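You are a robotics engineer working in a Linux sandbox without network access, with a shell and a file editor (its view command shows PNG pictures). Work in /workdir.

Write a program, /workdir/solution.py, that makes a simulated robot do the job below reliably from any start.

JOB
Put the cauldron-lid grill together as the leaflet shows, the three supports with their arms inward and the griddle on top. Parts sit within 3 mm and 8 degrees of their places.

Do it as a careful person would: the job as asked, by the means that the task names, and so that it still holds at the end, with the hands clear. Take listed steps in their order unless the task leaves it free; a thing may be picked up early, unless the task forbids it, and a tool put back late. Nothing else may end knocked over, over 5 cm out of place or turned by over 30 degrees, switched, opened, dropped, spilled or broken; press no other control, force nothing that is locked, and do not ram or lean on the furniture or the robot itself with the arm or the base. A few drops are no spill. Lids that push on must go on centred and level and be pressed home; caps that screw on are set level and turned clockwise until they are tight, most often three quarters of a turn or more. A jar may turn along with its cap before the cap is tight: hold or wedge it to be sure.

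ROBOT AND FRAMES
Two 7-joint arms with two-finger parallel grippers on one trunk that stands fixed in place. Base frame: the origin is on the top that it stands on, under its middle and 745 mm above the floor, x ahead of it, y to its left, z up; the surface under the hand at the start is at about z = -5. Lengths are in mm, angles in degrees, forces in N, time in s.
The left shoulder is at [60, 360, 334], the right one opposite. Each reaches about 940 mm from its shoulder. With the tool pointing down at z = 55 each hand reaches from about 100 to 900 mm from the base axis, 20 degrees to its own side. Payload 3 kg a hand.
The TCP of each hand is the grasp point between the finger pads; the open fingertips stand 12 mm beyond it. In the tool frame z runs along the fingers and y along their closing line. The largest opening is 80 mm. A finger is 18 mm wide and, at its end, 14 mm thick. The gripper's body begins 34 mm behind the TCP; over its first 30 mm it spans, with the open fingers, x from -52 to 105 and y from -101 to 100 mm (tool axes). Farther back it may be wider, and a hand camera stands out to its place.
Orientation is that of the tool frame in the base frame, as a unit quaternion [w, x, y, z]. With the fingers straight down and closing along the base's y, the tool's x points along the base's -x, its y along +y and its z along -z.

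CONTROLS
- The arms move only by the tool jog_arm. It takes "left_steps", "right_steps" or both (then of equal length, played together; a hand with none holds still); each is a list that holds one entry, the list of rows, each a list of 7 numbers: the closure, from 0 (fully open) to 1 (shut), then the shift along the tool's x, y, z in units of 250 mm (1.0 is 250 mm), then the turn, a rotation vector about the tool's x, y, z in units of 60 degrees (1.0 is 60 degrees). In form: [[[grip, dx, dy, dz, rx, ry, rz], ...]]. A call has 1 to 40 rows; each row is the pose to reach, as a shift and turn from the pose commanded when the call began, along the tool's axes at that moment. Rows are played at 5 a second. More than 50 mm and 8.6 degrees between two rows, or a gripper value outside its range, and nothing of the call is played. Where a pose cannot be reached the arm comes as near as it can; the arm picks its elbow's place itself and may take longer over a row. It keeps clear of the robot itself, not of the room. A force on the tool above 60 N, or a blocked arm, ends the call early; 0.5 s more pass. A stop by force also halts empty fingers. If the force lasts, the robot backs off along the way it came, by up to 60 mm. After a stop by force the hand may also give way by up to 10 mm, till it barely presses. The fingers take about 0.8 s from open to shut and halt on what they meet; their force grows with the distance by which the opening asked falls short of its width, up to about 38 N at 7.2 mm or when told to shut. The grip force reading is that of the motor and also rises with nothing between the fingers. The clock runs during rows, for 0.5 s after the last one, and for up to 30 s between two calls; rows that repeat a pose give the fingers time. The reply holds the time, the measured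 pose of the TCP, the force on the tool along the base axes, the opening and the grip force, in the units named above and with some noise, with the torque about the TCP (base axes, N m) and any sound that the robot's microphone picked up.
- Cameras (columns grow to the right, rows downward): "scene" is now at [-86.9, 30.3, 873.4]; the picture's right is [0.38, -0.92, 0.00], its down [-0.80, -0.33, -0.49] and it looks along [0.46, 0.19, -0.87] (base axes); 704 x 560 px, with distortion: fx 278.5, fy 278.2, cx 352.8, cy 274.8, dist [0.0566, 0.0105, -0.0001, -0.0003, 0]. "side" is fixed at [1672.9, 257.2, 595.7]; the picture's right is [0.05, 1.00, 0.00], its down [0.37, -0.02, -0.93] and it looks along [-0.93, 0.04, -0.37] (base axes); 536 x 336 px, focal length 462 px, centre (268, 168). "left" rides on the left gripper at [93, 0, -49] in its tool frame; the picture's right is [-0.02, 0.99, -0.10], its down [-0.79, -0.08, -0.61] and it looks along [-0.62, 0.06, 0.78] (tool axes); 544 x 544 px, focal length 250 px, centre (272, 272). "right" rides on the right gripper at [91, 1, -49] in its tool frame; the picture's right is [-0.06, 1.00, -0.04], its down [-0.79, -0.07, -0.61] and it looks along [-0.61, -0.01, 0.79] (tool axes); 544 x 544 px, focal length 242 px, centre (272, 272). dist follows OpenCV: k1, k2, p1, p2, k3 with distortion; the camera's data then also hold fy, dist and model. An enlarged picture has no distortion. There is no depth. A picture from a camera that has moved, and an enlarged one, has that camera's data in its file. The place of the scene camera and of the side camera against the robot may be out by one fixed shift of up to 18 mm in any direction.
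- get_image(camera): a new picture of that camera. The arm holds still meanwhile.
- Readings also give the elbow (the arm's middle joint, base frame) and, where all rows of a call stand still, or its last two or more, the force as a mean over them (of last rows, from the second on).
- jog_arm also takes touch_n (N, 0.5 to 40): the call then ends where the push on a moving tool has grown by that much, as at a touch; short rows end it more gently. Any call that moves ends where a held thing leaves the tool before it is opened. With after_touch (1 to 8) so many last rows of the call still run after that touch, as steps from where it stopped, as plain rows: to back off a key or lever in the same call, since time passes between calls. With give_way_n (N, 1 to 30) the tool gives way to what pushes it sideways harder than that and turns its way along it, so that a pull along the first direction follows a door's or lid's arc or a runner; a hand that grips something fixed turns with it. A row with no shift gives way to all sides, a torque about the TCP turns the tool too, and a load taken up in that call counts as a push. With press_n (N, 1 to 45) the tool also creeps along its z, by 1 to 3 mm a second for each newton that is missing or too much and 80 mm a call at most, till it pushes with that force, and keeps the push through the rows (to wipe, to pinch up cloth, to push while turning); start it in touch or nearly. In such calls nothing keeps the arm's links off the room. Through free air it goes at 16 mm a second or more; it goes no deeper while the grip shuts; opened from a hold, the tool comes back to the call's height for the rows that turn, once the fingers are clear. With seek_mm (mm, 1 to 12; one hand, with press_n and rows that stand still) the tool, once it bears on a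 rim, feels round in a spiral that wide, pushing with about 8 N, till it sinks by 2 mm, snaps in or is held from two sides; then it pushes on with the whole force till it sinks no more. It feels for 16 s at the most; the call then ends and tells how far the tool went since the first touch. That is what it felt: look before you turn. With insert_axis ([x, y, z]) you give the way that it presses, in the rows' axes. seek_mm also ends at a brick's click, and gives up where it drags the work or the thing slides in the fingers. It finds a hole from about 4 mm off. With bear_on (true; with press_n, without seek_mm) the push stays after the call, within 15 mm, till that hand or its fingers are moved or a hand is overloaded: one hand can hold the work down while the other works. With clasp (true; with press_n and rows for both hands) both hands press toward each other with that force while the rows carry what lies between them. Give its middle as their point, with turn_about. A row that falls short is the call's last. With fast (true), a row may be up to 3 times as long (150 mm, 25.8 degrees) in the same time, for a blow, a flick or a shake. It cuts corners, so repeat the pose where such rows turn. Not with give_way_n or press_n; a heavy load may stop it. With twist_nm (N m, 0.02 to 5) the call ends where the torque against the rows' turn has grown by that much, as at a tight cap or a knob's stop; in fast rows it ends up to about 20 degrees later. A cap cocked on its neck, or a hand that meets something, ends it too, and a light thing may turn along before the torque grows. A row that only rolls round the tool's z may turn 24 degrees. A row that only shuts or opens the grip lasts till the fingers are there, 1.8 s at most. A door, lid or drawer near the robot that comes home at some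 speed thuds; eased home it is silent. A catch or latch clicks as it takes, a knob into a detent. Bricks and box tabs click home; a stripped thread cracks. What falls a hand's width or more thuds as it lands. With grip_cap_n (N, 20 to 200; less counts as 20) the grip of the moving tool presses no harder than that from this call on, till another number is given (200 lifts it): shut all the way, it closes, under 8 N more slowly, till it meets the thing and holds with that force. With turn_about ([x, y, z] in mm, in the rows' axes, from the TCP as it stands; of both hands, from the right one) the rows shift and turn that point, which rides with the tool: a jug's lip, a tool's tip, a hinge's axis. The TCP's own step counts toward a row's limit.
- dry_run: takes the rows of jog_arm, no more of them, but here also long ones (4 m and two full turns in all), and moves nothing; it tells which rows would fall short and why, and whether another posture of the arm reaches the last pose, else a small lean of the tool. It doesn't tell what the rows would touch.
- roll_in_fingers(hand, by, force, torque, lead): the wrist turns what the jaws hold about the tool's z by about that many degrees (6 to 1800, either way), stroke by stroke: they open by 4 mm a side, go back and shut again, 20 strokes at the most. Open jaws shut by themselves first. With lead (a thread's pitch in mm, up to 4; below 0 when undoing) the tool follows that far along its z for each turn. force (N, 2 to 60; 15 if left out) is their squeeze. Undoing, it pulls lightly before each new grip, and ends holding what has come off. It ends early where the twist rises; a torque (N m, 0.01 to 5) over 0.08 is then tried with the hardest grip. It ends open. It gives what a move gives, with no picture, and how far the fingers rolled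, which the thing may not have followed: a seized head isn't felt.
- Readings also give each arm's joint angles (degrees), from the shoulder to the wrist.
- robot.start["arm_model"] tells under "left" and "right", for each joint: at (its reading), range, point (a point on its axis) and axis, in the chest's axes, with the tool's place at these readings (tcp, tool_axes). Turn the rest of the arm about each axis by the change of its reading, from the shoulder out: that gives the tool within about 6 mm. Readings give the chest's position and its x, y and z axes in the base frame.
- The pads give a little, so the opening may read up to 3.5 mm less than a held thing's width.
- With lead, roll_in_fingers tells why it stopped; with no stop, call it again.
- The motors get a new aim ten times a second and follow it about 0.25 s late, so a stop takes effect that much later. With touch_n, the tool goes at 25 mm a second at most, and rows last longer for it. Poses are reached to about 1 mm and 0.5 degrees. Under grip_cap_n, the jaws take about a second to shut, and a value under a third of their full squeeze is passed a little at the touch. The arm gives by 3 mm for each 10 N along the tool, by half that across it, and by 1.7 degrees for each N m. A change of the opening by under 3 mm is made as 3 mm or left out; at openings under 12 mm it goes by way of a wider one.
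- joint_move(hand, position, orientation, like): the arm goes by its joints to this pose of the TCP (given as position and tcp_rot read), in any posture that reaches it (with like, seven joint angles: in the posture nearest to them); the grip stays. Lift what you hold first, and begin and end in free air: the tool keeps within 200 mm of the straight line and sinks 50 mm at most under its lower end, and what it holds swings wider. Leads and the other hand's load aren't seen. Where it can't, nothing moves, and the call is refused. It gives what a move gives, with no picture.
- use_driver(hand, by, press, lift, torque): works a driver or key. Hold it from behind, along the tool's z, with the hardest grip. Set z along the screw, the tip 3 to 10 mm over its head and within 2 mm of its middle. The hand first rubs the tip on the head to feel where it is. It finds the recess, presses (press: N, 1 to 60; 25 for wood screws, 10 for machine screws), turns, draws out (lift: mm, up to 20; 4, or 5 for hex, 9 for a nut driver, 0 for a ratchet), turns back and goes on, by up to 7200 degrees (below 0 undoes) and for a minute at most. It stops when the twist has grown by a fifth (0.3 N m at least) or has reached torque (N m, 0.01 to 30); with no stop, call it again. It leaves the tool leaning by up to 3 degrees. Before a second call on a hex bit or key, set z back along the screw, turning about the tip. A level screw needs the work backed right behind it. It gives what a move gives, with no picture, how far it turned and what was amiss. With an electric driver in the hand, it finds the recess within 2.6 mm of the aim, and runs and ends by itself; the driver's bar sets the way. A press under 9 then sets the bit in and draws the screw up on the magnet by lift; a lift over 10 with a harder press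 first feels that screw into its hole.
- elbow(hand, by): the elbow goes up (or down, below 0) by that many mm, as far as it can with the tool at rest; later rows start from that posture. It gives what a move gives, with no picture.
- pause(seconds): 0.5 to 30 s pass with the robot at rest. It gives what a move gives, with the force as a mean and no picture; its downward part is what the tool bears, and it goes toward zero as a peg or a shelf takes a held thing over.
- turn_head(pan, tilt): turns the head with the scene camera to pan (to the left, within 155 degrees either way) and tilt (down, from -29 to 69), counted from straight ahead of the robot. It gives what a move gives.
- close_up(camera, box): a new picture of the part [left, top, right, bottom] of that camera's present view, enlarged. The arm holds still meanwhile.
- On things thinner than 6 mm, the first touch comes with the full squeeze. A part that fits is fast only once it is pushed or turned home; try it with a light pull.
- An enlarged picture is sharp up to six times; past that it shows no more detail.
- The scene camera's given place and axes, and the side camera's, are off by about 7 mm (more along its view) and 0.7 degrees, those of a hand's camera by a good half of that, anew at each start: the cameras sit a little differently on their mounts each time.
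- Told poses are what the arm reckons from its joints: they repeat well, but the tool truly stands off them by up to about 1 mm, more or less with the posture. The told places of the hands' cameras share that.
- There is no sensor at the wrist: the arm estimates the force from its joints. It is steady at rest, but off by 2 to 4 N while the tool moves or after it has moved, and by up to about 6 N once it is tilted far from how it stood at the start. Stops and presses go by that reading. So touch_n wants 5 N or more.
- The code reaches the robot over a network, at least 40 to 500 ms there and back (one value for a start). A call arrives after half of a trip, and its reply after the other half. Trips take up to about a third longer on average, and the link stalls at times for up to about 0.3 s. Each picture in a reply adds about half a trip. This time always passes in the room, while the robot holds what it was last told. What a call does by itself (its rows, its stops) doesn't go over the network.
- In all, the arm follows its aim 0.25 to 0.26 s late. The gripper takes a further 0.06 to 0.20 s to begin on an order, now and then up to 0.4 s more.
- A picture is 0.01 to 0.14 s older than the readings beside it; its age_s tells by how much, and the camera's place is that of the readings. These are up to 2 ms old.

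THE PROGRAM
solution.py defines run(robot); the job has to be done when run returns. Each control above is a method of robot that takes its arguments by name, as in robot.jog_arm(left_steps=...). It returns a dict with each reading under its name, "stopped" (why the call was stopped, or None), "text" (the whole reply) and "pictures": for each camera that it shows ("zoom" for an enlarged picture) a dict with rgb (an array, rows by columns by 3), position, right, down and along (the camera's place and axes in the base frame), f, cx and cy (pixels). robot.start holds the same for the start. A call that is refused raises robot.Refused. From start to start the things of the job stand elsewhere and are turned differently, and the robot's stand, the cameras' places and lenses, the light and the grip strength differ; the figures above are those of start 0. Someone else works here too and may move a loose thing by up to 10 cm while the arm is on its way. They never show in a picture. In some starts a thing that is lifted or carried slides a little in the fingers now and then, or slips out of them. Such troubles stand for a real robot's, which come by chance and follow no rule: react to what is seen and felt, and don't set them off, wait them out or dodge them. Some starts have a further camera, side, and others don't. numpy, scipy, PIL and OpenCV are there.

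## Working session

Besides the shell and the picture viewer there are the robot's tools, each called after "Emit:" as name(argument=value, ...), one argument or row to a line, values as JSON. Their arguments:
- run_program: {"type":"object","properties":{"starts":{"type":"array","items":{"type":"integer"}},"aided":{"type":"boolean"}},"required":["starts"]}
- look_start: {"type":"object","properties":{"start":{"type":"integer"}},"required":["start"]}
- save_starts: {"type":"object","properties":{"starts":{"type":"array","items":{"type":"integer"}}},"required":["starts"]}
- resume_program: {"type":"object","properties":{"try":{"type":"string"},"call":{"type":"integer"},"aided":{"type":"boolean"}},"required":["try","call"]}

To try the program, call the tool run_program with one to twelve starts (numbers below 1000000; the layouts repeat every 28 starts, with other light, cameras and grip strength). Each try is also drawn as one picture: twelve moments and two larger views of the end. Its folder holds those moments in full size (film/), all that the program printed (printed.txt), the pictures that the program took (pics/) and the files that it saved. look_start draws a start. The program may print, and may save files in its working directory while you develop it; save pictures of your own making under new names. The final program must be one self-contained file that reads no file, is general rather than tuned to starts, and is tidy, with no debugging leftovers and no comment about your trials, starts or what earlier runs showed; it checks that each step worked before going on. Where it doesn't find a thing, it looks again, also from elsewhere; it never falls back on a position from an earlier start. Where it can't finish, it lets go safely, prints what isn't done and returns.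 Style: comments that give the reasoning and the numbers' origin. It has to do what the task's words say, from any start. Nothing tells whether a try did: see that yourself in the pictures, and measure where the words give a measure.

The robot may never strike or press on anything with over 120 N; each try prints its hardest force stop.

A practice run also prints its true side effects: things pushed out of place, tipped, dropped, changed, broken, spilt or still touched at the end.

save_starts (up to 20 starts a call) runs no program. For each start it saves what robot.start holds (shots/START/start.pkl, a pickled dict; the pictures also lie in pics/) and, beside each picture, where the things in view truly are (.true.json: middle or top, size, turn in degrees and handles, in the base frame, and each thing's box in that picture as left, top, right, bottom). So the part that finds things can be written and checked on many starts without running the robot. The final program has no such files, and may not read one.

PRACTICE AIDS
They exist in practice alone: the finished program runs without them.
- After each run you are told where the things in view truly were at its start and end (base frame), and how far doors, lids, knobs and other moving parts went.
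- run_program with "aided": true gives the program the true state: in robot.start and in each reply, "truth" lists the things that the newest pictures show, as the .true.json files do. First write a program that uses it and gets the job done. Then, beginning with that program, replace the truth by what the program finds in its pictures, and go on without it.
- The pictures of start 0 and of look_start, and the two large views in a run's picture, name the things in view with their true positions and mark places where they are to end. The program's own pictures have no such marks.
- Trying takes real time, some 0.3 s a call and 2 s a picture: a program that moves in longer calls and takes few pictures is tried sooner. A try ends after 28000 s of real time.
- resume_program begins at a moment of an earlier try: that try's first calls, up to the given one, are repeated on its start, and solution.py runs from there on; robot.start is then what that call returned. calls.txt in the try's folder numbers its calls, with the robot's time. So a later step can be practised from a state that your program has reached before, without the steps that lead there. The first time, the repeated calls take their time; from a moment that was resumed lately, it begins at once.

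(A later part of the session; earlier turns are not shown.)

```bash
cd /workdir && cat src/65_load.py src/70_job.py
```

```text
# ------------------------------------------------------------------ a part in the hand

def way_out(kind, at):
    """The way that a part leaves its place: a standing support along its peg, all else upward."""
    return at[:3, 2] if kind is SUPPORT and at[2, 2] > 0.95 else UP


class Load:
    def __init__(self, thing, plan):
        self.thing, self.plan, self.arm = thing, plan, plan.arm
        short = (inv(self.arm.tool) @ thing.at @ plan.grasp)[:3, 3]
        self.held = pose(short * [1, 0, 1]) @ inv(plan.grasp)  # in the tool frame; the jaws centre it along y
        self.home = self.arm.tool @ self.held

    @property
    def gripped(self):
        return -6 < self.arm.gap - self.plan.width < 3  # the pads give by up to 3.5 mm

    def check(self):
        self.thing.at = self.arm.tool @ self.held
        if not self.gripped:
            raise Setback(f"the {self.thing.kind.name} is not in the fingers")

    def bring(self, move, at, *speed, **options):
        """Takes the part to a pose by one of the arm's moves."""
        try:
            return move(at @ inv(self.held), *speed, **options)
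        finally:
            self.check()

    def sight(self):
        """Measures how it sits in the fingers: first as it did before, else slid down and pivoted."""
        arm, shape = self.arm, self.thing.shape
        sag = -unit(arm.tool[2, :3] * [1, 0, 1])
        for slides, pivots in (([0], [0]), (range(-4, 29, 4), range(-24, 25, 8))):
            poses = [pose(turn=[0, pivot, 0]) @ pose(sag * slide) @ self.held for slide in slides for pivot in pivots]
            view = arm.look(np.vstack([apply(arm.tool @ held, shape.points) for held in poses]), 6)
            found, at = best_of(fit_held(view, shape, arm.tool, held) for held in poses)
            if found > 0.6:
                break
        if found < 0.35:
            raise Setback(f"the {self.thing.kind.name} doesn't show in the fingers")
        self.held = inv(arm.tool) @ at
        self.check()

    def lower(self, target):
        """Lowers the part by feel; says whether it went all the way down to the target."""
        lead, way = self.thing.kind.lead * self.thing.scale, way_out(self.thing.kind, target)

        def down_to(height, speed):
            return self.bring(self.arm.line, moved(target, way * height), speed, touch_n=TOUCH)

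        def left():
            return (self.thing.at - target)[2, 3]

        # The short steps bring the arm onto its line before the part meets the pin or socket.
        if all(down_to(lead + height, 25) for height in (8, 4, 2)) and down_to(lead - 4, 8):
            for _ in range(2):  # a brush on a chamfer also stops it
                if left() > 1.5:
                    down_to(-0.5, 12)
        return left() < 2.5

    def release(self):
        self.arm.grip(self.plan.opening)
        self.arm.move(self.arm.tool @ WITHDRAWAL, 60)


# ------------------------------------------------------------------ the job

# Where to try next (along and across the camera's view, mm) after landing on a rim.
# The chamfers catch a part from about 1.5 mm off.
TRIALS = [(0, 0), (0, 0), (1, 0), (-1, 0), (0, 1), (0, -1), (2.2, 0), (-2.2, 0)]


class Job:
    def __init__(self, robot):
        self.robot = robot
        self.troubles = (Setback, robot.Refused)
        self.arms = [Arm(robot, side) for side in ("left", "right")]
        self.fixtures = [(MAST, np.eye(4))] + [(ARM_BASE, pose(arm.shoulder * [1, 1, 0])) for arm in self.arms]
        self.body = self.leaflet = self.scene_error = None
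        self.loose, self.placed = [], []
        self.failures = []  # tool poses of grasps that went wrong
        self.mirages = []  # sightings that a closer look did not bear out

    @property
    def table(self):
        return self.body.place[2] - DECK_HEIGHT * self.body.scale

    def others(self, but):
        return [thing for thing in (self.body, *self.loose, *self.placed) if thing is not but]

    def obstacles(self, but=None):
        return self.fixtures + [(thing.shape, thing.at) for thing in (self.leaflet, *self.others(but)) if thing]

    def assembly(self):
        """The body as it shows under the parts on it; they sit too loosely to measure it by."""
        back = inv(sized(self.body.at, self.body.scale))
        covers = [Cover(thing.kind.shape, back @ sized(thing.at, thing.scale)) for thing in self.placed]
        return Shape(BODY.solids + covers, BODY.lines, self.body.scale)

    def move_body(self, at):
        for thing in self.placed:
            thing.at = at @ inv(self.body.at) @ thing.at
        self.body.at = at

    def to_do(self):
        return STEPS[len(self.placed):]

    def seats(self, kind):
        """The free places for this kind of part, in the body's frame."""
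        scale = self.body.scale
        if kind is not SUPPORT:
            return [pose(UP * kind.seat * scale)]
        seats = [pose(scale * socket[:3, 3], socket) for socket in SOCKETS]
        return [seat for seat in seats
                if all(norm(thing.place - (self.body.at @ seat)[:3, 3]) > 20 for thing in self.placed)]

    def seated(self, thing):
        """A part that has missed its pin, socket or lips stands 7 mm or more too high, at one side at least."""
        # Pins and sockets leave no play to speak of. The griddle has some, so it is held
        # to the 3 mm that are allowed less the error of the measurement.
        play = 1.8 if thing.kind is GRIDDLE else 3.5
        for seat in self.seats(thing.kind):
            miss, points = inv(self.body.at @ seat) @ thing.at, thing.shape.points
            if (norm(miss[:2, 3]) < play and abs(apply(miss, points) - points)[:, 2].max() < 5.5
                    and (thing.kind is not SUPPORT or abs(heading(miss[:, 0])) < 8)):
                return True
        return False

    def clear_view(self, but=None):
        for arm in sorted(self.arms, key=lambda arm: arm.outward * arm.tool[1, 3]):
            if arm is not but:
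                arm.park()
        if but:
            but.unpark()

    # Looking.

    def get_bearings(self):
        """Finds the body and calibrates both hands' cameras on it."""
        self.clear_view()
        body = find_body(overview(self.robot))
        if body is None:
            raise Setback("the grill's body is not in sight")
        for arm in self.arms:
            self.clear_view(but=arm)
            body = calibrate(arm, body)
        self.body = body

    def scene(self):
        """An overview. The first one calibrates the scene camera on the body; later ones check the body."""
        self.clear_view()
        view, body, shape = overview(self.robot), self.body, self.assembly()
        if self.scene_error is None:
            seen = refine([view], shape, find_again(view, body, shape, 40)[1], [15, 15, 15, 0.7, 0.7, 2])[1]
            self.scene_error = body.at @ inv(seen)
        view.camera = self.scene_error @ view.camera
        if refine([view], shape, body.at, [3, 3, 1, 0.1, 0.1, 1])[0] < 0.45:
            found, at = find_again(view, body, shape, 130)
            if found > 0.45:
                self.move_body(at)
        return view

    def survey(self, known):
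        """Finds the parts that are still to go on, besides the known ones."""
        self.loose = list(known)
        view, body, wanted = self.scene().screen(self.obstacles()), self.body, self.to_do()
        self.leaflet = self.leaflet or find_leaflet(view, body.place, self.table)
        middles = [body.place + [x, y, 0] for x, y in itertools.product(range(-480, 481, 240), repeat=2)
                   if np.hypot(x, y) < 600]
        parts = [Thing(kind, np.eye(4), body.scale) for kind in dict.fromkeys(wanted)]
        seen = [thing for part in parts
                for thing in judge([view], part, laid_out(view, part, self.table, middles, 120, 12))]
        for thing in sorted(seen, key=lambda thing: -thing.found):
            taken = self.loose + [mirage for mirage in self.mirages if mirage.kind is thing.kind]
            if (thing.found > 0.45 and not any(same_spot([view], thing, other) for other in taken)
                    and sum(other.kind is thing.kind for other in self.loose) < wanted.count(thing.kind)):
                self.loose.append(thing)

    def locate(self, arm, thing, reach):
        """Looks for the part from two sides, up to reach from where it is thought to be."""
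        self.clear_view(but=arm)
        views, obstacles = [], self.obstacles(but=thing)
        for _ in range(2):
            arm.travel(viewpoint(arm, thing, obstacles, views))
            views.append(arm.look(thing.points, reach).screen(obstacles))
        seats = [self.body.at @ seat for seat in self.seats(thing.kind)]
        poses = [thing.at] + [at for at in seats if norm((at - thing.at)[:2, 3]) < reach]
        poses += [at for view in views for at in laid_out(view, thing, self.table, [thing.place], reach, 3)]
        twins = [other for other in self.others(thing) if other.kind is thing.kind]
        for seen in judge(views, thing, poses):
            if seen.found > 0.3 and not any(same_spot(views, seen, other) for other in twins):
                seen = polish(views, seen)
                if seen.found > 0.65:
                    thing.at = seen.at
                    return True
        return False

    def track_down(self, arm, thing):
        """Measures the part's pose, also if it has been moved (by 100 mm at most) or has fallen."""
        if not (self.locate(arm, thing, 25) or self.locate(arm, thing, 140) and self.locate(arm, thing, 25)):
            self.loose.remove(thing)
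            self.mirages.append(thing)
            raise Setback(f"the {thing.kind.name} is not where it seemed to be")

    def sight_body(self, arm):
        body, shape, obstacles = self.body, self.assembly(), self.obstacles(but=self.body)
        found, at = refine([arm.look(body.points, 10).screen(obstacles)], shape, body.at, [3, 3, 1, 0.1, 0.1, 1])
        if found < 0.45:
            found, at = find_again(arm.look(body.points, 110).screen(obstacles), body, shape, 120)
        if found < 0.45:
            raise Setback("the grill's body is no longer where it was")
        self.move_body(at)

    # Handling.

    def offers(self, thing, arms):
        """All plans for the part, the easiest first; the arm that is at work has a small lead."""
        return heapq.merge(*(plans(thing, arm, self.body, self.seats(thing.kind), self.obstacles(but=thing),
                                   self.table, self.failures) for arm in arms),
                           key=lambda plan: plan.cost + 10 * plan.arm.parked)

    def arm_for(self, thing):
        best = next(self.offers(thing, self.arms), None)
        return best.arm if best else min(self.arms, key=lambda arm: abs(norm(thing.place - arm.shoulder) - 600))

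    def plan(self, thing, arms):
        """The easiest plan that the robot's own check passes."""
        offers = self.offers(thing, arms)
        best = next(offers, None)
        if best is None:
            raise Setback(f"neither hand can take the {thing.kind.name} as it lies")
        arm = best.arm
        self.clear_view(but=arm)
        for plan in itertools.islice((plan for plan in itertools.chain([best], offers) if plan.arm is arm), 40):
            tool = thing.at @ plan.grasp
            if arm.reaches(moved(tool, UP * 150), *(moved(tool, shift) for shift in around(4, 60) + around(4, -2))):
                return plan
        return self.plan(thing, [other for other in arms if other is not arm])

    def pick(self, thing, plan):
        arm, way, tool = plan.arm, way_out(thing.kind, thing.at), thing.at @ plan.grasp
        self.failures.append(tool)
        arm.travel(moved(tool, UP * 150))
        arm.opening = plan.opening
        arm.move(moved(tool, way * 60), touch_n=TOUCH)
        # A last look from close by; it leaves the tilt as the two views found it.
        view = arm.look(thing.points, 9).screen(self.obstacles(but=thing))
        at = refine([view], thing.shown, thing.at, [3, 3, 1, 0.03, 0.03, 0.5 if thing.kind is SUPPORT else 0.01])[1]
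        if likeness(view, thing.shown, at) < 0.55 or norm((at - thing.at)[:3, 3]) > 5:
            raise Setback(f"the {thing.kind.name} has moved")
        thing.at, tool = at, at @ plan.grasp
        arm.move(moved(tool, way * 45), touch_n=TOUCH)
        if not arm.line(tool, 25, touch_n=TOUCH) and norm((tool - arm.tool)[:3, 3]) < 4:
            tool = moved(arm.tool, UP * 1.5)  # the fingertips have met what the part lies on
            arm.line(moved(tool, UP * 8), 25)
            arm.line(tool, 25, touch_n=TOUCH)
        arm.expect(tool)
        arm.grip(0)
        load = Load(thing, plan)
        load.check()
        self.failures.pop()
        return load

    def carry(self, load, target):
        """Takes the part over the top of everything else, to above the target."""
        top = 25 + max(other.points[:, 2].max() for other in self.others(load.thing))
        for move, at in ((load.arm.move, load.thing.at), (load.arm.glide, target)):
            load.bring(move, moved(at, UP * max(top - apply(at, load.thing.shape.points)[:, 2].min(), 0)))

    def aim(self, load):
        """The seat's pose, from a close picture of the pin or socket that leads to it."""
        kind, target = load.thing.kind, self.body.at @ load.plan.seat
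        if kind in WIDE:
            return target
        guide = self.placed[STEPS.index(HEAD)] if kind in (RING, CAP) else self.body
        view = load.arm.look(apply(target, [UP * kind.lead / 2]), 20 if kind is SUPPORT else 40)
        found, at = refine([view.screen(self.obstacles(but=guide))], guide.shape, guide.at,
                           [1, 1, 0.1, 0.02, 0.02, 0.02], (1, 0.7, 0.5, 0.35, 0.25))
        if found < 0.3:
            raise Setback(f"the seat of the {kind.name} is not where it was")
        return at @ load.plan.seat if guide is self.body else pose([*at[:2, 3], target[2, 3]], target)

    def set_down(self, load, target, aim):
        """Sets the part on its pin or in its socket and lets go; aim tells the target anew for each trial."""
        thing = load.thing
        peep = 50 if thing.kind in (HEAD, RING, CAP) else 20  # so high, the camera sees the pin under it
        for along, across in TRIALS:
            load.bring(load.arm.move, moved(target, UP * (thing.kind.lead * thing.scale + peep)), touch_n=TOUCH)
            load.sight()
            target = aim(load)
            if thing.kind is not SUPPORT:  # a round part's turn is free
                target = target @ spin(heading((inv(target) @ thing.at)[:, 0]))
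            side = unit(load.arm.tool[:3, 1] * [1, 1, 0])
            if load.lower(moved(target, along * np.cross(UP, side) + across * side)):
                return load.release()
        raise Setback(f"the {thing.kind.name} doesn't go down into its place")

    def place(self, load):
        load.bring(load.arm.move, moved(load.home, way_out(load.thing.kind, load.home) * 25), 30)
        self.carry(load, load.thing.at)
        load.sight()
        self.carry(load, self.body.at @ load.plan.seat)
        load.sight()
        if load.thing.kind not in WIDE:
            self.sight_body(load.arm)
        self.carry(load, self.body.at @ load.plan.seat)
        self.set_down(load, self.body.at @ load.plan.seat, self.aim)

    def put_on(self, thing):
        plan = self.plan(thing, self.arms)
        if thing.kind in WIDE:
            plan.arm.travel(moved(self.body.at @ plan.seat @ plan.grasp, UP * 110))
            self.sight_body(plan.arm)
        load = self.pick(thing, plan)
        try:
            self.place(load)
        except self.troubles:
            if load.gripped:
                self.carry(load, load.home)
                self.set_down(load, load.home, lambda load: load.home)
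            else:  # it has fallen, so the search begins below the hand
                thing.at = moved(thing.at, UP * (self.table + BOARD_HEIGHT - thing.points[:, 2].min()))
            raise

    def next_part(self):
        kind = self.to_do()[0]
        if not any(thing.kind is kind for thing in self.loose):
            self.survey(known=[])
        for thing in self.loose:
            if thing.kind is kind:
                return thing
        raise Setback(f"the {kind.name} is not in sight")

    def step(self):
        """Puts the next part on, and sees that it sits right."""
        if self.body is None:
            self.get_bearings()
        thing = self.next_part()
        self.track_down(self.arm_for(thing), thing)
        if not self.seated(thing):
            self.put_on(thing)
            self.track_down(next(arm for arm in self.arms if not arm.parked), thing)
        if not self.seated(thing):
            raise Setback(f"the {thing.kind.name} doesn't sit right")
        self.loose.remove(thing)
        self.placed.append(thing)

    def let_go(self):
        """Frees the hands. What they still hold is first lowered till it bears on something."""
        for arm in self.arms:
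            if arm.opening == 0:
                if arm.gap > 5:
                    arm.line(moved(arm.tool, UP * (self.table - arm.tool[2, 3])), 25, touch_n=TOUCH)
                arm.grip(arm.gap + 18)
            arm.rise()


def run(robot):
    job, setbacks = Job(robot), 0
    while job.to_do() and setbacks < 6:
        try:
            job.let_go()
            job.step()
            setbacks = 0
        except job.troubles as trouble:
            print(f"Trying again: {trouble}.")
            setbacks += 1
    with contextlib.suppress(*job.troubles):
        job.let_go()
        job.clear_view()
    missing = ", ".join(kind.name for kind in job.to_do())
    print(f"Not put on: {missing}." if missing else "The grill is together.")
```

```bash
cd /workdir && cat dev/hooks.py dev/lib.py dev/build.sh dev/show.sh dev/ed.py dev/gm.py dev/t3.py dev/t6.py dev/t11.py dev/x_lean.py
```

```text
# ======== dev hooks
import time as _time, pickle as _pickle, traceback as _tb, sys as _sys
np.set_printoptions(precision=2, suppress=True, linewidth=200)
_T0=_time.time(); _N=[0]; _TRUTH={}
def _log(*a): print('[%4.0f]'%(_time.time()-_T0),*a)
def _pp(m): return '%s %s'%(m[:3,3].round(2),turn_vector(m).round(2))
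def _sol(sh): return next((n for n,k in globals().items() if isinstance(k,Kind) and k.shape.solids is sh.solids or isinstance(k,Shape) and k.solids is sh.solids),'BODY' if sh.lines is BODY.lines else 'HAND')
def _save(view,items,label):
    _N[0]+=1
    _pickle.dump(dict(png=cv2.imencode('.png',view.rgb)[1],cam=(view.camera,view.f,view.centre),label=label,items=[(_sol(s),s.scale,a) for s,a in items],screens=[(_sol(c.shape),c.shape.scale,inv(c.back)) for c,_,_ in view.screens],gap=getattr(view,'gap',0),truth=getattr(view,'truth',None)),open('v%03d.pkl'%_N[0],'wb'))
    return _N[0]
_refine=refine
def refine(views,shape,at,*a):
    found,r=_refine(views,shape,at,*a)
    name=_sys._getframe(1).f_code.co_name
    if name in ('pick','sight_body','aim','scene'):
        n=[_save(v,[(shape,r)],'%s %.2f'%(name,found)) for v in views if name!='scene']
        _log('  fit',name,n,'found %.2f'%found,(r-at)[:3,3],turn_vector(r@inv(at)),'like %.2f'%likeness(views[0],shape,r) if name=='pick' else '')
    return found,r
_judge=judge
def _off(t,truth):
    P=t.shape.points; c=apply(t.at,(P.min(0)+P.max(0))/2)
    d=[c-x['centre'] for x in truth or [] if x['name'].endswith(t.kind.name)]
    return min(d,key=norm).round() if d else ''
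def judge(views,part,poses):
    r=_judge(views,part,poses)
    if _sys._getframe(1).f_code.co_name=='polish': return r
    n=[_save(v,[(t.shown,t.at) for t in r[:1]],part.kind.name+' %.2f'%(r[0].found if r else 0)) for v in views if v.size[0]<1000]
    _log('  find',part.kind.name,n,[round(float(likeness(v,part.shown,r[0].at)),2) for v in views if r],*['%.2f %s tilt %.0f;'%(t.found,t.place.round(1),angle_between(t.at[:3,2],UP)) for t in r[:4 if part.kind is SUPPORT else 2]],'off',_off(r[0],getattr(views[-1],'truth',None)) if r else '')
    return r
_polish=polish
def polish(views,t):
    r=_polish(views,t)
    if r is not t: _log('  polished %.2f -> %.2f'%(t.found,r.found),r.place.round(1),'tilt %.0f'%angle_between(r.at[:3,2],UP),'off',_off(r,getattr(views[-1],'truth',None)))
    return r
def _wrap(cls,name,before=None,after=None):
    old=getattr(cls,name)
    def new(self,*a,**k):
        if before: before(self,*a,**k)
        r=old(self,*a,**k)
        if after: after(r,self,*a,**k)
        return r
    setattr(cls,name,new)
_wrap(Arm,'read',after=lambda r,arm,reply:setattr(arm,'text',reply.get('text','')))
_wrap(Arm,'reaches',after=lambda r,arm,*a:r or _log('   dry run fails',arm.side,_pp(a[-1])))
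def _sound(arm): return ' '.join(l for l in arm.text.split('\n') if 'sound' in l or 'heard' in l)
def _played(r,arm,tools,**o):
    e=arm.tool[:3,3]-tools[-1][:3,3]
    _log('    %s n%d ->%s err %s rot %.1f gap %.1f F %s'%(arm.side[0],len(tools),tools[-1][:3,3].round(1),e.round(1),norm(turn_vector(inv(tools[-1])@arm.tool)),arm.gap,arm.force.round(0)),'T' if o else '',(arm.stopped or '')[:120].replace('the force on the tool changed by as much as was asked','TOUCH').split('; the comm')[0],_sound(arm))
_wrap(Arm,'play',after=_played)
def _looked(r,arm,*a,**k): r.gap=arm.gap; r.truth=_TRUTH.get('last')
_wrap(Arm,'look',after=_looked)
_wrap(Arm,'travel',after=lambda r,arm,*a:_log('    travel',arm.side,arm.joints.round()))
_wrap(Job,'plan',after=lambda r,j,t,*a,**k:_log(' plan',t.kind.name,r.arm.side,'cost %.1f width %.1f pitch %.0f yaw %.0f'%(r.cost,r.width,np.degrees(np.arcsin(r.grasp[2,0])),heading(-(t.at@r.grasp)[:,0])),'seat',_pp(r.seat)))
_wrap(Job,'step',before=lambda j:_log('STEP',j.to_do()[0].name))
def _seated(r,j,t):
    m=min((inv(j.body.at@s)@t.at for s in j.seats(t.kind)),key=lambda m:norm(m[:3,3]))
    if norm(m[:3,3])<30: _log(' seated',r,m[:3,3].round(1),'tilt %.1f yaw %.0f'%(angle_between(m[:3,2],UP),heading(m[:,0])))
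_wrap(Job,'seated',after=_seated)
_fh=fit_held; _FH=[]
def fit_held(view,shape,tool,held):
    r=_fh(view,shape,tool,held); _FH.append((r[0],view,shape,r[1])); return r
def _held(load,_old=Load.sight):
    _FH.clear(); held=load.held
    try: return _old(load)
    finally:
        f,v,s,a=max(_FH,key=lambda e:e[0])
        _log('  held',load.thing.kind.name,_save(v,[(s,a)],'held %.2f'%f),'first %.2f best %.2f'%(_FH[0][0],f),_pp(inv(load.arm.tool)@a@inv(held)))
Load.sight=_held
_wrap(Load,'lower',after=lambda r,l,t:_log('  lowered',r,(l.thing.at-t)[:3,3].round(1)))
_overview=overview
_OV=[None]
def overview(robot):
    _OV[0]=None; _OV[0]=_overview(robot); return _OV[0]
def _surveyed(r,j,*a,**k):
    _log('survey',_save(_OV[0],[(t.shape,t.at) for t in [j.body,j.leaflet,*j.loose] if t],'survey'),[(t.kind.name[-4:],round(float(t.found),2)) for t in j.loose],'leaflet',bool(j.leaflet)); _OV[0]=None
_wrap(Job,'survey',after=_surveyed)
_calibrate=calibrate
def calibrate(arm,body):
    b=_calibrate(arm,body); _log('calibrated',arm.side,_pp(arm.mount_error),'body',_pp(b.at),'%.4f'%b.scale); return b
_si=Setback.__init__
def _sinit(self,*a):
    _si(self,*a); _log('SETBACK',*a)
Setback.__init__=_sinit
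class _Robot:
    def __init__(s,r): s.r=r
    def __getattr__(s,n): return getattr(s.r,n)
    def close_up(s,**k):
        x=s.r.close_up(**k); _TRUTH['last']=x.get('truth'); return x
_run=run
def run(robot):
    try: _run(_Robot(robot))
    except Exception: _tb.print_exc(file=_sys.stdout)
    _log('END cpu %.0f'%_time.process_time())
    print('\n'*3000)
import sys,glob,pickle,time,re
sys.path.insert(0,'/workdir/dev')
for _f in sorted(glob.glob('/workdir/src/[1-9]*.py')):
    exec(compile(open(_f).read(),_f,'exec'))
from mont import mont
np.set_printoptions(precision=2,suppress=True,linewidth=160)
KINDS={k.name:k for k in STEPS}; KINDS['cauldron lid griddle']=GRIDDLE; KINDS['grill body']=GRILL
def mosaics(starts=None):
    fs=sorted(glob.glob('/workdir/runs/01[012]_start*/data.pkl'),key=lambda f:int(re.findall(r'start(\d+)',f)[0]))
    for f in fs:
        s=int(re.findall(r'start(\d+)',f)[0])
        if starts and s not in starts: continue
        d=pickle.load(open(f,'rb'))
        yield s,View(*d["view"]),d.get("truth0",d["truth"])
def draw(view,items,im=None,col=(0,255,0),up=1):
    if im is None: im=cv2.resize(view.rgb[:,:,::-1],None,fx=up,fy=up,interpolation=cv2.INTER_CUBIC)
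    for shape,at in items:
        _,px,_=view.edges(shape,at,2.0)
        for p in px: cv2.circle(im,tuple(int(round(((v+.5)*up-.5))) for v in p),0 if up<2 else 1,col,-1)
    return im
def corrected(v,truth):
    b=find_body(v); t=[t for t in truth if t['name']=='grill body'][0]
    k=t['size'][1]/208; table=t['foot_top_z'][0]
    c=apply(pose(t['centre'],[0,0,t['yaw']]),[0,4.2,0]); true=pose([c[0],c[1],table+50*k],[0,0,t['yaw']])
    f,seen=refine([v],BODY.scaled(k),b.at,[15,15,15,.7,.7,2],(4,3,2,1.5,1,.7))
    v.camera=true@inv(seen)@v.camera
    return true,k,table
def crop(view,pts,m=30,up=3):
    px=view.project(pts); lo=np.clip(px.min(0)-m,0,view.size).astype(int); hi=np.clip(px.max(0)+m,0,view.size).astype(int)
    w=View(view.rgb[lo[1]:hi[1],lo[0]:hi[0]],view.camera,view.f,view.centre-lo); w.screens=view.screens
    return w
def loadv(f):
    d=pickle.load(open(f,'rb')); v=View(cv2.imdecode(d['png'],1),*d['cam'])
    def sh(n,s):
        o=globals().get(n); o=o.shape if isinstance(o,Kind) else o
        return o.scaled(s) if o is not None else fingers(round(d['gap']))
    v.obstacles=[(sh(n,s),a) for n,s,a in d['screens']]; v.screen(v.obstacles); v.truth=d.get('truth')
    return v,[(sh(n,s),a) for n,s,a in d['items']],d['label']
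#!/bin/bash
cd /workdir; cat src/*.py > solution.py
[ "$1" = dev ] && cat dev/hooks.py >> solution.py
python3 -c "exec(open('/workdir/solution.py').read())"
#!/bin/bash
# show.sh RUN : short digest of all starts of a run
for d in /workdir/runs/$1_start*; do echo "== $(basename $d)"; grep -v '^$' $d/printed.txt | grep -E "${2:-SETBACK|lowered False|seated False|END|grill is|Not put|TOUCH|Error|left the tool|Trying}" | cut -c1-${3:-190}; done
def sub(f,a,b):
    s=open(f).read(); assert s.count(a)==1,(f,a,s.count(a)); open(f,'w').write(s.replace(a,b))
def between(f,a,b,new):
    s=open(f).read(); i=s.index(a); j=s.index(b,i+1) if b else len(s); open(f,'w').write(s[:i]+new+s[j:])
exec(open('/workdir/dev/lib.py').read())
# gm.py cols width run:n ... brightened montage with overlay
cols,w=int(sys.argv[1]),int(sys.argv[2]); ims=[]
for a in sys.argv[3:]:
    r,ns=a.split(':')
    for n in ns.split(','):
        v,it,l=loadv('/workdir/runs/%s/v%03d.pkl'%(r,int(n)))
        im=(255*(v.rgb[:,:,::-1]/255.)**0.55).astype(np.uint8).copy()
        for s,at in it:
            for p in v.edges(s,at,3.0)[1]: cv2.circle(im,(int(p[0]*8),int(p[1]*8)),7,(0,255,0),-1,cv2.LINE_AA,3)
        cv2.putText(im,'%s %s %s'%(r[4:],n,l),(5,22),0,.7,(255,255,0),2)
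        ims.append(cv2.resize(im,(w,w),interpolation=cv2.INTER_AREA))
while len(ims)%cols: ims.append(ims[0]*0)
cv2.imwrite('/tmp/m.png',np.vstack([np.hstack(ims[i:i+cols]) for i in range(0,len(ims),cols)]))
exec(open('/workdir/dev/lib.py').read())
import resource
cv2.setNumThreads(1)
starts=[int(a) for a in sys.argv[1:]]
for s,v,truth in mosaics(starts):
    t0=time.time(); b,k,table=corrected(v,truth); c=b[:3,3]
    print(s,'%.0fs'%(time.time()-t0),end=' '); t0=time.time()
    v.screen([(BODY.scaled(k),b),(MAST,np.eye(4)),(ARM_BASE,pose([60,360,0])),(ARM_BASE,pose([60,-360,0]))])
    mids=[c[:2]+[x,y] for x in range(-480,481,240) for y in range(-480,481,240) if np.hypot(x,y)<600]
    for kind in (GRIDDLE,PAN,SUPPORT,HEAD,RING,CAP):
        part=Thing(kind,np.eye(4),k)
        th=judge([v],part,laid_out(v,part,table,mids,120,12))
        T=[np.array(t['centre']) for t in truth if KINDS.get(t['name']) is kind]
        out=[]
        for x in th[:len(T)+1]:
            P=x.shape.points; cc=apply(x.at,(P.min(0)+P.max(0))/2)
            d=min(norm(cc-t) for t in T)
            out.append('%.2f%s'%(x.found,'(%.0f)'%d if d<22 else 'X'))
        print('',kind.name[-3:],*out,end=';')
    print('%.0fs'%(time.time()-t0))
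print(resource.getrusage(resource.RUSAGE_SELF).ru_maxrss/1e3)
exec(open('/workdir/dev/lib.py').read())
class R: Refused=KeyError
def scene(s):
    r=R(); r.start=pickle.load(open('/workdir/shots/%d/start.pkl'%s,'rb')); r.start.setdefault('stopped',None)
    import json
    T={}
    for f in glob.glob('/workdir/shots/%d/**/*.true.json'%s,recursive=True):
        d=json.load(open(f)); d=d['things'] if isinstance(d,dict) else d
        for t in d: T[t['name'],tuple(t['centre'])]=t
    j=Job(r); T=list(T.values())
    t=[t for t in T if t['name']=='grill body'][0]
    k=t['size'][1]/208; table=t['foot_top_z'][0]
    c=apply(pose(t['centre'],[0,0,t['yaw']]),[0,4.2,0]); j.body=Thing(GRILL,pose([c[0],c[1],table+50*k],[0,0,t['yaw']]),k)
    for t in T:
        kind=KINDS.get(t['name'])
        if t['name']=='grill leaflet': j.leaflet=Thing(LEAFLET,pose([*t['centre'][:2],table],[0,0,t['yaw']+90])@pose([-t['size'][1]/2,0,0]),t['size'][0]/405)
        if not kind or kind is GRILL: continue
        if kind is SUPPORT: at=pose(t['centre'],[0,0,t['yaw']])@pose(turn=[0,-2.8,0])@pose([14.7*k,0,-50*k])
        else: at=pose([*t['centre'][:2],table+10.2*k])
        j.loose.append(Thing(kind,at,k))
    return j
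if __name__=='__main__':
  Arm.reaches=lambda *a:True
  Job.clear_view=lambda *a,**k:None
  for s in [int(a) for a in sys.argv[1:]]:
    j=scene(s); t0=time.time(); print(s,end=': ')
    for kind in STEPS:
        ts=[t for t in j.loose if t.kind is kind]
        if not ts: print('?',end=' '); continue
        t=max(ts,key=lambda t:norm(t.place-j.body.place))
        try:
            p=j.plan(t,j.arms); vs=[]
            for _ in range(2):
                v=R(); v.camera=p.arm.eye(viewpoint(p.arm,t,j.obstacles(t),vs)); vs.append(v)
            r=[v.camera[:3,3]-t.middle for v in vs]
        except Setback as e: print('FAIL',e,end=' '); continue
        print('%s %s c%.0f p%.0f%s v%.0f/%.0f/%.0f;'%(kind.name[-4:],p.arm.side[0],p.cost,np.degrees(np.arcsin(p.grasp[2,0])),' X' if kind is SUPPORT and p.width>20 else '',*norm(r,axis=1)//100,angle_between(*r)),end=' ')
        j.loose.remove(t); t.at=j.body.at@p.seat; j.placed.append(t)
    print('%.0fs'%(time.time()-t0))
exec(open('/workdir/dev/lib.py').read())
cv2.setNumThreads(1)
for r in sys.argv[1:]:
    for line in open('/workdir/runs/%s/printed.txt'%r):
        m=re.search(r'find (.*) \[(\d+), (\d+)\]',line)
        if not m: continue
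        L=[loadv('/workdir/runs/%s/v%03d.pkl'%(r,int(n))) for n in m.groups()[1:]]
        vs=[l[0] for l in L]; sh,at=L[0][1][0]
        t=Thing(KINDS[m[1]],at,sh.scale); t.found=np.mean([likeness(v,t.shown,at) for v in vs]); t0=time.time()
        p=polish(vs,t)
        def off(t):
            P=t.shape.points; c=apply(t.at,(P.min(0)+P.max(0))/2)
            x=min((x for x in vs[-1].truth if x['name'].endswith(m[1])),key=lambda x:norm(c-x['centre']))
            return '%.2f %s tilt %.1f (%s)'%(t.found,(c-x['centre']).round(1),angle_between(t.at[:3,2],UP),x['tilt'])
        print(r[4:],m[1],m[2],off(t),'->' ,off(p) if p is not t else '','%.1fs'%(time.time()-t0))
def _lean(load):
    if load.thing.kind is SUPPORT:
        load.bring(load.arm.line, load.thing.at@pose([0,0,0.7],[0,-1.8,0]), 10); _log('LEANED')
_wrap(Load,'release',before=_lean)
```

```bash
cd /workdir && dev/show.sh 021_start15 . 220 | tail -70; ls runs/021_start15 | head -20
```

```text
== 021_start15_start*
calls.txt
film
film.png
pics
printed.txt
solution.py
v001.pkl
v002.pkl
v003.pkl
v004.pkl
v005.pkl
v006.pkl
v007.pkl
v008.pkl
v009.pkl
v010.pkl
v011.pkl
v012.pkl
v013.pkl
v014.pklgrep: /workdir/runs/021_start15_start*/printed.txt: No such file or directory
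```

```bash
cd /workdir && grep -v '^$' runs/021_start15/printed.txt | tail -75 | cut -c1-230
```

```text
[ 916] STEP lid support
[ 917]     r n3 ->[375.3  83.9 450. ] err [ 0.   0.4 -0.1] rot 0.0 gap 79.6 F [ 0. -1. -0.]   
[ 928]   fit scene [] found 0.70 [-0.29  0.28  0.18] [-0.   -0.01 -0.03] 
[ 934]   find lid support [] [0.7] 0.70 [387.  228.5   5.4] tilt 2; 0.59 [429.8 715.4   5. ] tilt 4; 0.57 [401.7 166.4   5.1] tilt 3; 0.50 [420.2 130.7   5.2] tilt 4; off 
[ 936]   find griddle [] [0.92] 0.92 [554.5 385.9   2. ] tilt 0; 0.30 [437.9 187.8   4.4] tilt 4; off 
[ 936] survey 83 [('ddle', 0.92), ('port', 0.59)] leaflet True
[ 946]     l n4 ->[386.2 734.8 199.8] err [-0.   0.5  0.4] rot 0.2 gap 79.9 F [-1.  1.  1.]   
[ 946]     travel left [-48.   3.  -1. 137.   0.  41. -79.]
[ 948]     l n4 ->[386.6 735.3 350. ] err [-1.  -0.8 -0.3] rot 0.3 gap 79.9 F [-0.  1. -0.]   
[ 950]     l n5 ->[468.9 778.4 178. ] err [-0.3 -0.1 -0.4] rot 0.4 gap 79.9 F [-2.  3.  1.]   
[ 950]     travel left [ -45.   23.   -2.  109.    4.   60. -168.]
[ 952]   find lid support [84, 85] [0.45, 0.1] 0.28 [414.8 696.9   5.9] tilt 5; 0.24 [404.9 737.6   5.7] tilt 3; 0.19 [446.4 688.5   4.7] tilt 5; 0.15 [452.5 719.5   4.6] tilt 5; off [ 56. 474. -41.]
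[ 954]     l n5 ->[468.5 777.6 350. ] err [-0.2 -0.5  0.4] rot 0.2 gap 79.9 F [ 1.  4. -1.]   
[ 956]     l n5 ->[468.9 778.4 178. ] err [ 0.4  0.6 -0.1] rot 0.2 gap 79.9 F [-1.  2. -0.]   
[ 956]     travel left [ -45.   23.   -2.  108.    4.   60. -169.]
[ 958]     l n5 ->[469.3 778.7 350. ] err [-0.6 -1.3 -0.7] rot 0.1 gap 79.9 F [ 1.  2. -2.]   
[ 960]     l n5 ->[355.5 752.5 178. ] err [ 1.   0.5 -0.1] rot 0.4 gap 79.9 F [-0.  3. -1.]   
[ 960]     travel left [ -54.    5.   -2.  138.   20.   38. -102.]
[ 964]   find lid support [86, 87] [0.14, 0.75] 0.45 [425.6 825.9   5.5] tilt 3; 0.35 [446.3 830.5   4.2] tilt 3; 0.34 [425.6 684.    4. ] tilt 4; 0.33 [297.3 652.4   6. ] tilt 3; off [ 72. 622. -41.]
[ 966]   polished 0.35 -> 0.40 [448.  830.9   2.9] tilt 1 off [ 93. 626. -43.]
[ 967]   polished 0.34 -> 0.37 [426.9 683.1   1.1] tilt 5 off [ 42. 485. -46.]
[ 968]   polished 0.31 -> 0.35 [404.6 821.2   4.5] tilt 1 off [ 50. 617. -42.]
[ 968] SETBACK the lid support is not where it seemed to be
Trying again: the lid support is not where it seemed to be.
[ 973]     l n5 ->[356.7 753.  350. ] err [-1.1 -0.4  0.3] rot 0.2 gap 79.9 F [ 1.  3. -1.]   
[ 973] STEP lid support
[ 974]     l n3 ->[355.6 752.6 450. ] err [-0.1  0.2  0.6] rot 0.1 gap 79.9 F [ 1.  2. -0.]   
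[ 985]   fit scene [] found 0.70 [-0.29  0.28  0.18] [-0.   -0.01 -0.03] 
[ 990]   find lid support [] [0.71] 0.71 [389.2 229.    5. ] tilt 1; 0.64 [403.5 167.4   4.7] tilt 2; 0.57 [430.  715.6   5.1] tilt 3; 0.48 [377.6 130.4   5. ] tilt 6; off 
[ 992]   find griddle [] [0.92] 0.92 [554.5 385.9   2. ] tilt 0; 0.29 [539.8 402.7   6.7] tilt 1; off 
[ 992] survey 88 [('ddle', 0.92), ('port', 0.47)] leaflet True
[1006]     l n5 ->[483.1  83.7 178.3] err [ 0.2 -1.1 -0. ] rot 0.4 gap 79.9 F [-2.  2. -0.]   
[1006]     travel left [  17.   12.   17.  126.   -3.   54. -175.]
[1008]     l n5 ->[482.7  82.8 350. ] err [ 0.7 -1.   0. ] rot 0.1 gap 79.9 F [ 0.  3. -1.]   
[1014]     l n4 ->[371.4 106.8 200. ] err [ 0.1  0.1 -0.5] rot 0.3 gap 79.9 F [-1.  0.  1.]   
[1014]     travel left [ 38. -12.   2. 155.   1.  37.  68.]
[1016]   find lid support [89, 90] [0.5, 0.18] 0.34 [397.9 120.3   5.4] tilt 5; 0.29 [438.4 113.1   6.2] tilt 3; 0.26 [392.6 154.1   6.7] tilt 2; 0.17 [438.9 152.1   4.7] tilt 0; off [ 30.  28. -42.]
[1017]   polished 0.34 -> 0.36 [401.  118.6   6.8] tilt 5 off [ 34.  26. -41.]
[1020]     l n4 ->[371.6 107.3 350. ] err [ 0.1 -0.7  0.6] rot 0.1 gap 79.9 F [ 2.  2. -2.]   
[1025]     l n5 ->[483.1  83.7 178.3] err [ 0.3  0.9 -0.3] rot 0.4 gap 79.9 F [-1.  1. -1.]   
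[1025]     travel left [  32.   11.    1.  127.    0.   54. -177.]
[1027]     l n5 ->[483.   84.5 350. ] err [ 0.3 -0.4  1.2] rot 0.2 gap 79.9 F [ 0.  0. -0.]   
[1033]     l n4 ->[371.4 106.8 200. ] err [-0.8  0.2  0.4] rot 0.2 gap 79.9 F [-1.  3.  1.]   
[1033]     travel left [ 38. -12.   2. 155.   1.  38.  68.]
[1036]   find lid support [91, 92] [0.85, 0.19] 0.52 [345.1 247.9   4.5] tilt 8; 0.44 [366.2 255.    5.3] tilt 5; 0.28 [391.4  71.2   6.5] tilt 3; 0.24 [418.2 129.1   5.9] tilt 2; off [-37.  57. -44.]
[1037]   polished 0.52 -> 0.57 [340.6 251.2   3. ] tilt 8 off [-40.  61. -45.]
[1038]   polished 0.44 -> 0.54 [364.  250.5   5.3] tilt 4 off [  3.  57. -41.]
[1038] SETBACK the lid support is not where it seemed to be
Trying again: the lid support is not where it seemed to be.
[1041]     l n4 ->[370.6 107.1 350. ] err [ 0.4 -0.8  0.1] rot 0.0 gap 79.9 F [ 0.  3. -2.]   
[1041] STEP lid support
[1042]     l n3 ->[371.  106.3 450. ] err [ 0.  -0.2  0.2] rot 0.1 gap 79.9 F [1. 1. 0.]   
[1052]   fit scene [] found 0.70 [-0.3   0.27  0.2 ] [-0.   -0.01 -0.03] 
[1058]   find lid support [] [0.71] 0.71 [389.2 229.    5. ] tilt 1; 0.56 [430.  715.6   5.1] tilt 3; 0.56 [429.8 176.5   5.2] tilt 3; 0.52 [ 67.5 -21.8   5.2] tilt 4; off 
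[1060]   find griddle [] [0.92] 0.92 [552.8 385.    4.1] tilt 1; 0.29 [538.8 402.    7. ] tilt 2; off 
[1060] survey 93 [('ddle', 0.92), ('port', 0.52)] leaflet True
[1072]     l n5 ->[138.3 -57.3 178.2] err [ 0.5  0.6 -0.2] rot 0.1 gap 79.9 F [0. 2. 0.]   
[1072]     travel left [  73.   -2.    4.  145.   12.   46. -143.]
[1074]     l n5 ->[138.4 -56.6 350. ] err [ 0.2 -0.3  0. ] rot 0.1 gap 79.9 F [-0.  2. -0.]   
[1076]     l n2 ->[160.4  35.9 281.9] err [-0.9  0.  -0.3] rot 0.5 gap 79.9 F [-3.  1. -0.]   
[1076]     travel left [ 72. -34.   1. 159.   1.  55. -78.]
[1077]   find lid support [94, 95] [0.49, 0.16] 0.32 [ 57.8 -39.7   4. ] tilt 4; 0.25 [89.2 -8.3  7.3] tilt 6; 0.24 [ 62.8 -15.1   4.5] tilt 4; off [-125.  -61.   38.]
[1080]     l n2 ->[159.4  35.9 350. ] err [ 0.1  0.8 -0.2] rot 0.1 gap 79.9 F [ 0.  2. -2.]   
[1083]     l n5 ->[138.3 -57.3 178.2] err [-0.7  0.8  0.3] rot 0.6 gap 79.9 F [0. 1. 0.]   
[1083]     travel left [  75.   -2.    2.  145.   13.   46. -143.]
[1085]     l n5 ->[137.4 -56.5 350. ] err [-0.1 -0.6 -0.2] rot 0.4 gap 79.9 F [-1.  1.  0.]   
[1087]     l n2 ->[160.4  35.9 281.9] err [-0.6 -0.4  0.3] rot 0.1 gap 79.9 F [-1.  2.  0.]   
[1087]     travel left [ 72. -34.   1. 159.   1.  55. -78.]
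[1089]   find lid support [96, 97] [0.13, 0.29] 0.21 [12.8 42.5  8.7] tilt 3; 0.19 [ 72.2 -19.2   5.1] tilt 3; 0.18 [89.8  3.5  6. ] tilt 2; 0.00 [1.5 8.2 5.1] tilt 3; off [-182.   23.   43.]
[1089] SETBACK the lid support is not where it seemed to be
Trying again: the lid support is not where it seemed to be.
[1091]     l n2 ->[159.9  35.3 350. ] err [-0.2  0.9 -0.5] rot 0.1 gap 79.9 F [-1.  2. -2.]   
[1092]     l n3 ->[159.7  36.2 450. ] err [0.3 0.3 0.9] rot 0.1 gap 79.9 F [ 0.  0. -1.]   
Not put on: lid support, griddle.
[1095] END cpu 203
```

```bash
cd /workdir && grep -v '^$' runs/021_start14/printed.txt | grep -E "find|survey|SETBACK|STEP|polished" | cut -c1-230
```

```text
[   1] STEP drip pan
[ 207]   find drip pan [] [1.08] 1.08 [ 133.1 -111.7   -0.9] tilt 1; 0.41 [ 688.7 -309.2    0.3] tilt 6; off 
[ 219]   find burner head [] [0.78] 0.78 [ 593.5 -495.9    1.1] tilt 1; 0.48 [ 47.8 283.5  -0.1] tilt 2; off 
[ 224]   find flame ring [] [1.07] 1.07 [ 587.8 -430.3   -9.9] tilt 1; 0.59 [831.9  23.7  -3.4] tilt 13; off 
[ 228]   find burner cap [] [1.15] 1.15 [ 616.9 -513.4   -9.1] tilt 1; 0.60 [ 825.3 -201.2   -0.3] tilt 24; off 
[ 238]   find lid support [] [1.09] 1.09 [307.7   2.7  -0.5] tilt 3; 1.08 [263.6  37.1  -0.5] tilt 3; 1.03 [219.6  71.7  -0.6] tilt 3; 0.66 [330.8 371.3  -0.5] tilt 2; off 
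[ 240]   find griddle [] [1.04] 1.04 [ 686.2 -307.9   -5.1] tilt 0; 0.27 [ 698.9 -292.9   -5.4] tilt 6; off 
[ 240] survey 1 [(' cap', 1.15), ('port', 1.09), (' pan', 1.08), ('port', 1.08), ('ring', 1.07), ('ddle', 1.04), ('port', 1.03), ('head', 0.48)] leaflet True
[ 272]   find drip pan [2, 3] [1.04, 0.7] 0.87 [ 134.  -109.8    0.3] tilt 0; 0.11 [142.5 -88.4  -1.5] tilt 7; off [ 0.  0. -0.]
[ 300] SETBACK the left hand did not arrive (stopped in row 8 (left hand): the held thing left the tool; the commanded pose is now the measured one)
[ 300] SETBACK the drip pan is not in the fingers
[ 302] STEP drip pan
[ 321]   find drip pan [7, 8] [0.07, 0.05] 0.06 [ 331.8 -182.    -0.2] tilt 2; 0.05 [ 301.8 -175.7   -1. ] tilt 9; off [133. -48.  -1.]
[ 334]   find drip pan [9, 10] [0.6, 0.52] 0.56 [ 199.2 -133.9    0.2] tilt 1; 0.21 [ 380.  -202.3   42.2] tilt 4; off [ 0. -0. -1.]
[ 337]   polished 0.56 -> 0.82 [ 199.4 -133.3    0.5] tilt 0 off [ 0.  1. -0.]
[ 349]   find drip pan [11, 12] [0.95, 0.79] 0.87 [ 199.3 -133.6    0.5] tilt 0; off [ 0.  0. -0.]
[ 401]   find drip pan [18, 19] [0.74, 1.07] 0.91 [ 378.1 -200.9   41.1] tilt 0; 0.00 [ 368.1 -196.1    0.1] tilt 0; off [0. 0. 0.]
[ 404] STEP burner head
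[ 426]   find burner head [20, 21] [0.29, 0.18] 0.23 [ 44.4 286.9   1.4] tilt 2; 0.20 [ 21.3 289.    0.3] tilt 22; off [-371.  661.    4.]
[ 435]   find burner head [22, 23] [0.32, 0.3] 0.31 [135.6 282.9 -10.4] tilt 5; 0.17 [ 45.9 284.3  -3. ] tilt 4; off [-278.  656.   -7.]
[ 435] SETBACK the burner head is not where it seemed to be
[ 436] STEP burner head
[ 450]   find burner head [] [0.77] 0.77 [ 593.5 -496.     1. ] tilt 1; 0.63 [ 727.8 -126.    -3.7] tilt 12; off 
[ 451]   find flame ring [] [1.08] 1.08 [ 587.9 -430.3   -9.9] tilt 1; 0.39 [727.2 223.    0.4] tilt 1; off 
[ 453]   find burner cap [] [1.15] 1.15 [ 617.  -513.5   -9.2] tilt 1; 0.52 [124.9 287.4  -3.9] tilt 14; off 
[ 459]   find lid support [] [1.09] 1.09 [307.7   2.7  -0.4] tilt 3; 1.08 [263.7  37.2  -0.6] tilt 3; 1.03 [219.5  71.6  -0.5] tilt 3; 0.65 [330.8 371.3   0.5] tilt 5; off 
[ 462]   find griddle [] [1.03] 1.03 [ 686.2 -307.9   -5.1] tilt 0; 0.21 [ 360.9 -202.     0. ] tilt 2; off 
[ 462] survey 24 [(' cap', 1.15), ('port', 1.09), ('port', 1.08), ('ring', 1.08), ('port', 1.03), ('ddle', 1.03), ('head', 0.63)] leaflet True
[ 489]   find burner head [25, 26] [0.18, 0.42] 0.30 [ 695.1 -103.5    1.1] tilt 18; 0.27 [ 736.8 -152.3    0.1] tilt 1; off [285. 265.   3.]
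[ 499]   find burner head [27, 28] [0.84, 0.45] 0.64 [ 807.  -191.7   -0.5] tilt 19; 0.49 [ 729.4 -127.5   -3. ] tilt 12; off [386. 178.   1.]
[ 500]   polished 0.64 -> 0.76 [ 804.  -189.2    3.6] tilt 23 off [384. 177.   5.]
[ 512]   find burner head [29, 30] [0.44, 0.62] 0.53 [ 805.1 -187.9    5. ] tilt 25; off [385. 178.   6.]
[ 513]   polished 0.53 -> 0.59 [ 803.  -186.2    4.2] tilt 23 off [385. 180.   5.]
[ 513] SETBACK the burner head is not where it seemed to be
[ 515] STEP burner head
[ 531]   find burner head [] [0.77] 0.77 [ 593.5 -495.8    1.1] tilt 1; 0.64 [ 727.7 -126.    -3.7] tilt 12; off 
[ 532]   find flame ring [] [1.08] 1.08 [ 587.9 -430.3   -9.9] tilt 1; 0.40 [728.2 223.3  -0.2] tilt 1; off 
[ 534]   find burner cap [] [1.15] 1.15 [ 616.9 -513.5   -9.1] tilt 1; 0.51 [124.4 281.4  -1.1] tilt 17; off 
[ 541]   find lid support [] [1.09] 1.09 [263.8  37.2  -0.5] tilt 3; 1.08 [308.1   2.6  -0.8] tilt 3; 1.03 [219.6  71.6  -0.5] tilt 3; 0.68 [331.2 371.6   0.6] tilt 7; off 
[ 543]   find griddle [] [1.03] 1.03 [ 686.1 -307.8   -5. ] tilt 0; 0.22 [ 360.9 -202.5    0.1] tilt 2; off 
[ 543] survey 31 [(' cap', 1.15), ('port', 1.09), ('port', 1.08), ('ring', 1.08), ('port', 1.03), ('ddle', 1.03), ('head', 0.64)] leaflet True
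[ 572]   find burner head [32, 33] [0.24, 0.27] 0.25 [ 733.  -149.7    0.2] tilt 23; 0.22 [ 691.9 -100.    -2.5] tilt 11; off [323. 217.   1.]
[ 583]   find burner head [34, 35] [0.39, 0.48] 0.44 [ 802.8 -191.1    3.4] tilt 1; 0.32 [ 729.6 -127.4   -3.7] tilt 12; off [388. 184.   6.]
[ 584]   polished 0.32 -> 0.53 [ 730.7 -126.5   -2.8] tilt 14 off [310. 251.  -0.]
[ 584] SETBACK the burner head is not where it seemed to be
[ 586] STEP burner head
[ 599]   find burner head [] [0.78] 0.78 [ 593.5 -495.9    1. ] tilt 1; 0.47 [119.4 286.3  -3.9] tilt 16; off 
[ 600]   find flame ring [] [1.08] 1.08 [ 587.9 -430.3   -9.9] tilt 1; 0.39 [727.3 223.    0.5] tilt 1; off 
[ 601]   find burner cap [] [1.17] 1.17 [ 617.  -513.5   -9.2] tilt 1; 0.51 [124.4 281.4  -1.1] tilt 17; off 
[ 606]   find lid support [] [1.09] 1.09 [308.1   2.7  -0.9] tilt 3; 1.08 [263.7  37.2  -0.6] tilt 3; 1.03 [219.6  71.6  -0.5] tilt 3; 0.65 [330.9 371.6  -0.4] tilt 3; off 
[ 608]   find griddle [] [1.04] 1.04 [ 686.1 -307.9   -5. ] tilt 0; 0.29 [ 361.3 -201.7    0.2] tilt 2; off 
[ 608] survey 36 [(' cap', 1.17), ('port', 1.09), ('port', 1.08), ('ring', 1.08), ('ddle', 1.04), ('port', 1.03), ('head', 0.47)] leaflet True
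[ 634]   find burner head [37, 38] [0.21, 0.36] 0.28 [132.1 287.6  -1.5] tilt 4; 0.25 [130.1 268.7  -0.5] tilt 1; off [-283.  664.    1.]
[ 645]   find burner head [39, 40] [0.42, 0.3] 0.36 [126.9 286.4 -10. ] tilt 3; 0.23 [146.3 286.8 -10.8] tilt 3; off [-289.  663.   -7.]
[ 646]   polished 0.36 -> 0.42 [130.3 286.2  -9.8] tilt 10 off [-288.  663.   -7.]
[ 646] SETBACK the burner head is not where it seemed to be
[ 648] STEP burner head
[ 667]   find burner head [] [0.77] 0.77 [ 593.5 -495.8    1.1] tilt 1; 0.49 [119.6 286.3  -3.9] tilt 16; off 
[ 668]   find flame ring [] [1.07] 1.07 [ 587.9 -430.3  -10. ] tilt 1; 0.38 [727.1 223.    0.4] tilt 1; off 
[ 670]   find burner cap [] [1.18] 1.18 [ 617.  -513.5   -9.2] tilt 1; 0.66 [ 813.  -199.9   -1.2] tilt 3; off 
[ 675]   find lid support [] [1.09] 1.09 [307.7   2.7  -0.3] tilt 3; 1.08 [263.7  37.2  -0.5] tilt 3; 1.03 [219.6  71.6  -0.5] tilt 3; 0.69 [331.2 371.6   0.6] tilt 7; off 
[ 677]   find griddle [] [1.03] 1.03 [ 682.5 -306.4   -1. ] tilt 0; 0.25 [ 361.3 -201.9    0.1] tilt 2; off 
[ 677] survey 41 [(' cap', 1.18), ('port', 1.09), ('port', 1.08), ('ring', 1.07), ('port', 1.03), ('ddle', 1.03)] leaflet True
[ 677] SETBACK the burner head is not in sight
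[ 677] STEP burner head
[ 695]   find burner head [] [0.78] 0.78 [ 593.5 -496.     1. ] tilt 1; 0.64 [ 727.8 -126.    -3.7] tilt 12; off 
[ 696]   find flame ring [] [1.06] 1.06 [ 587.9 -430.3  -10. ] tilt 1; 0.39 [727.2 223.    0.4] tilt 1; off 
[ 697]   find burner cap [] [1.15] 1.15 [ 617.  -513.5   -9.2] tilt 1; 0.51 [123.2 286.9  -3.8] tilt 14; off 
[ 704]   find lid support [] [1.09] 1.09 [263.5  37.2  -0.1] tilt 3; 1.08 [308.2   2.6  -0.9] tilt 3; 1.03 [219.6  71.6  -0.6] tilt 3; 0.69 [331.2 371.7   0.6] tilt 7; off 
[ 706]   find griddle [] [1.05] 1.05 [ 686.1 -307.9   -5. ] tilt 0; 0.21 [ 360.9 -202.1    0. ] tilt 2; off 
[ 706] survey 42 [(' cap', 1.15), ('port', 1.09), ('port', 1.08), ('ring', 1.06), ('ddle', 1.05), ('port', 1.03)] leaflet True
[ 706] SETBACK the burner head is not in sight
```

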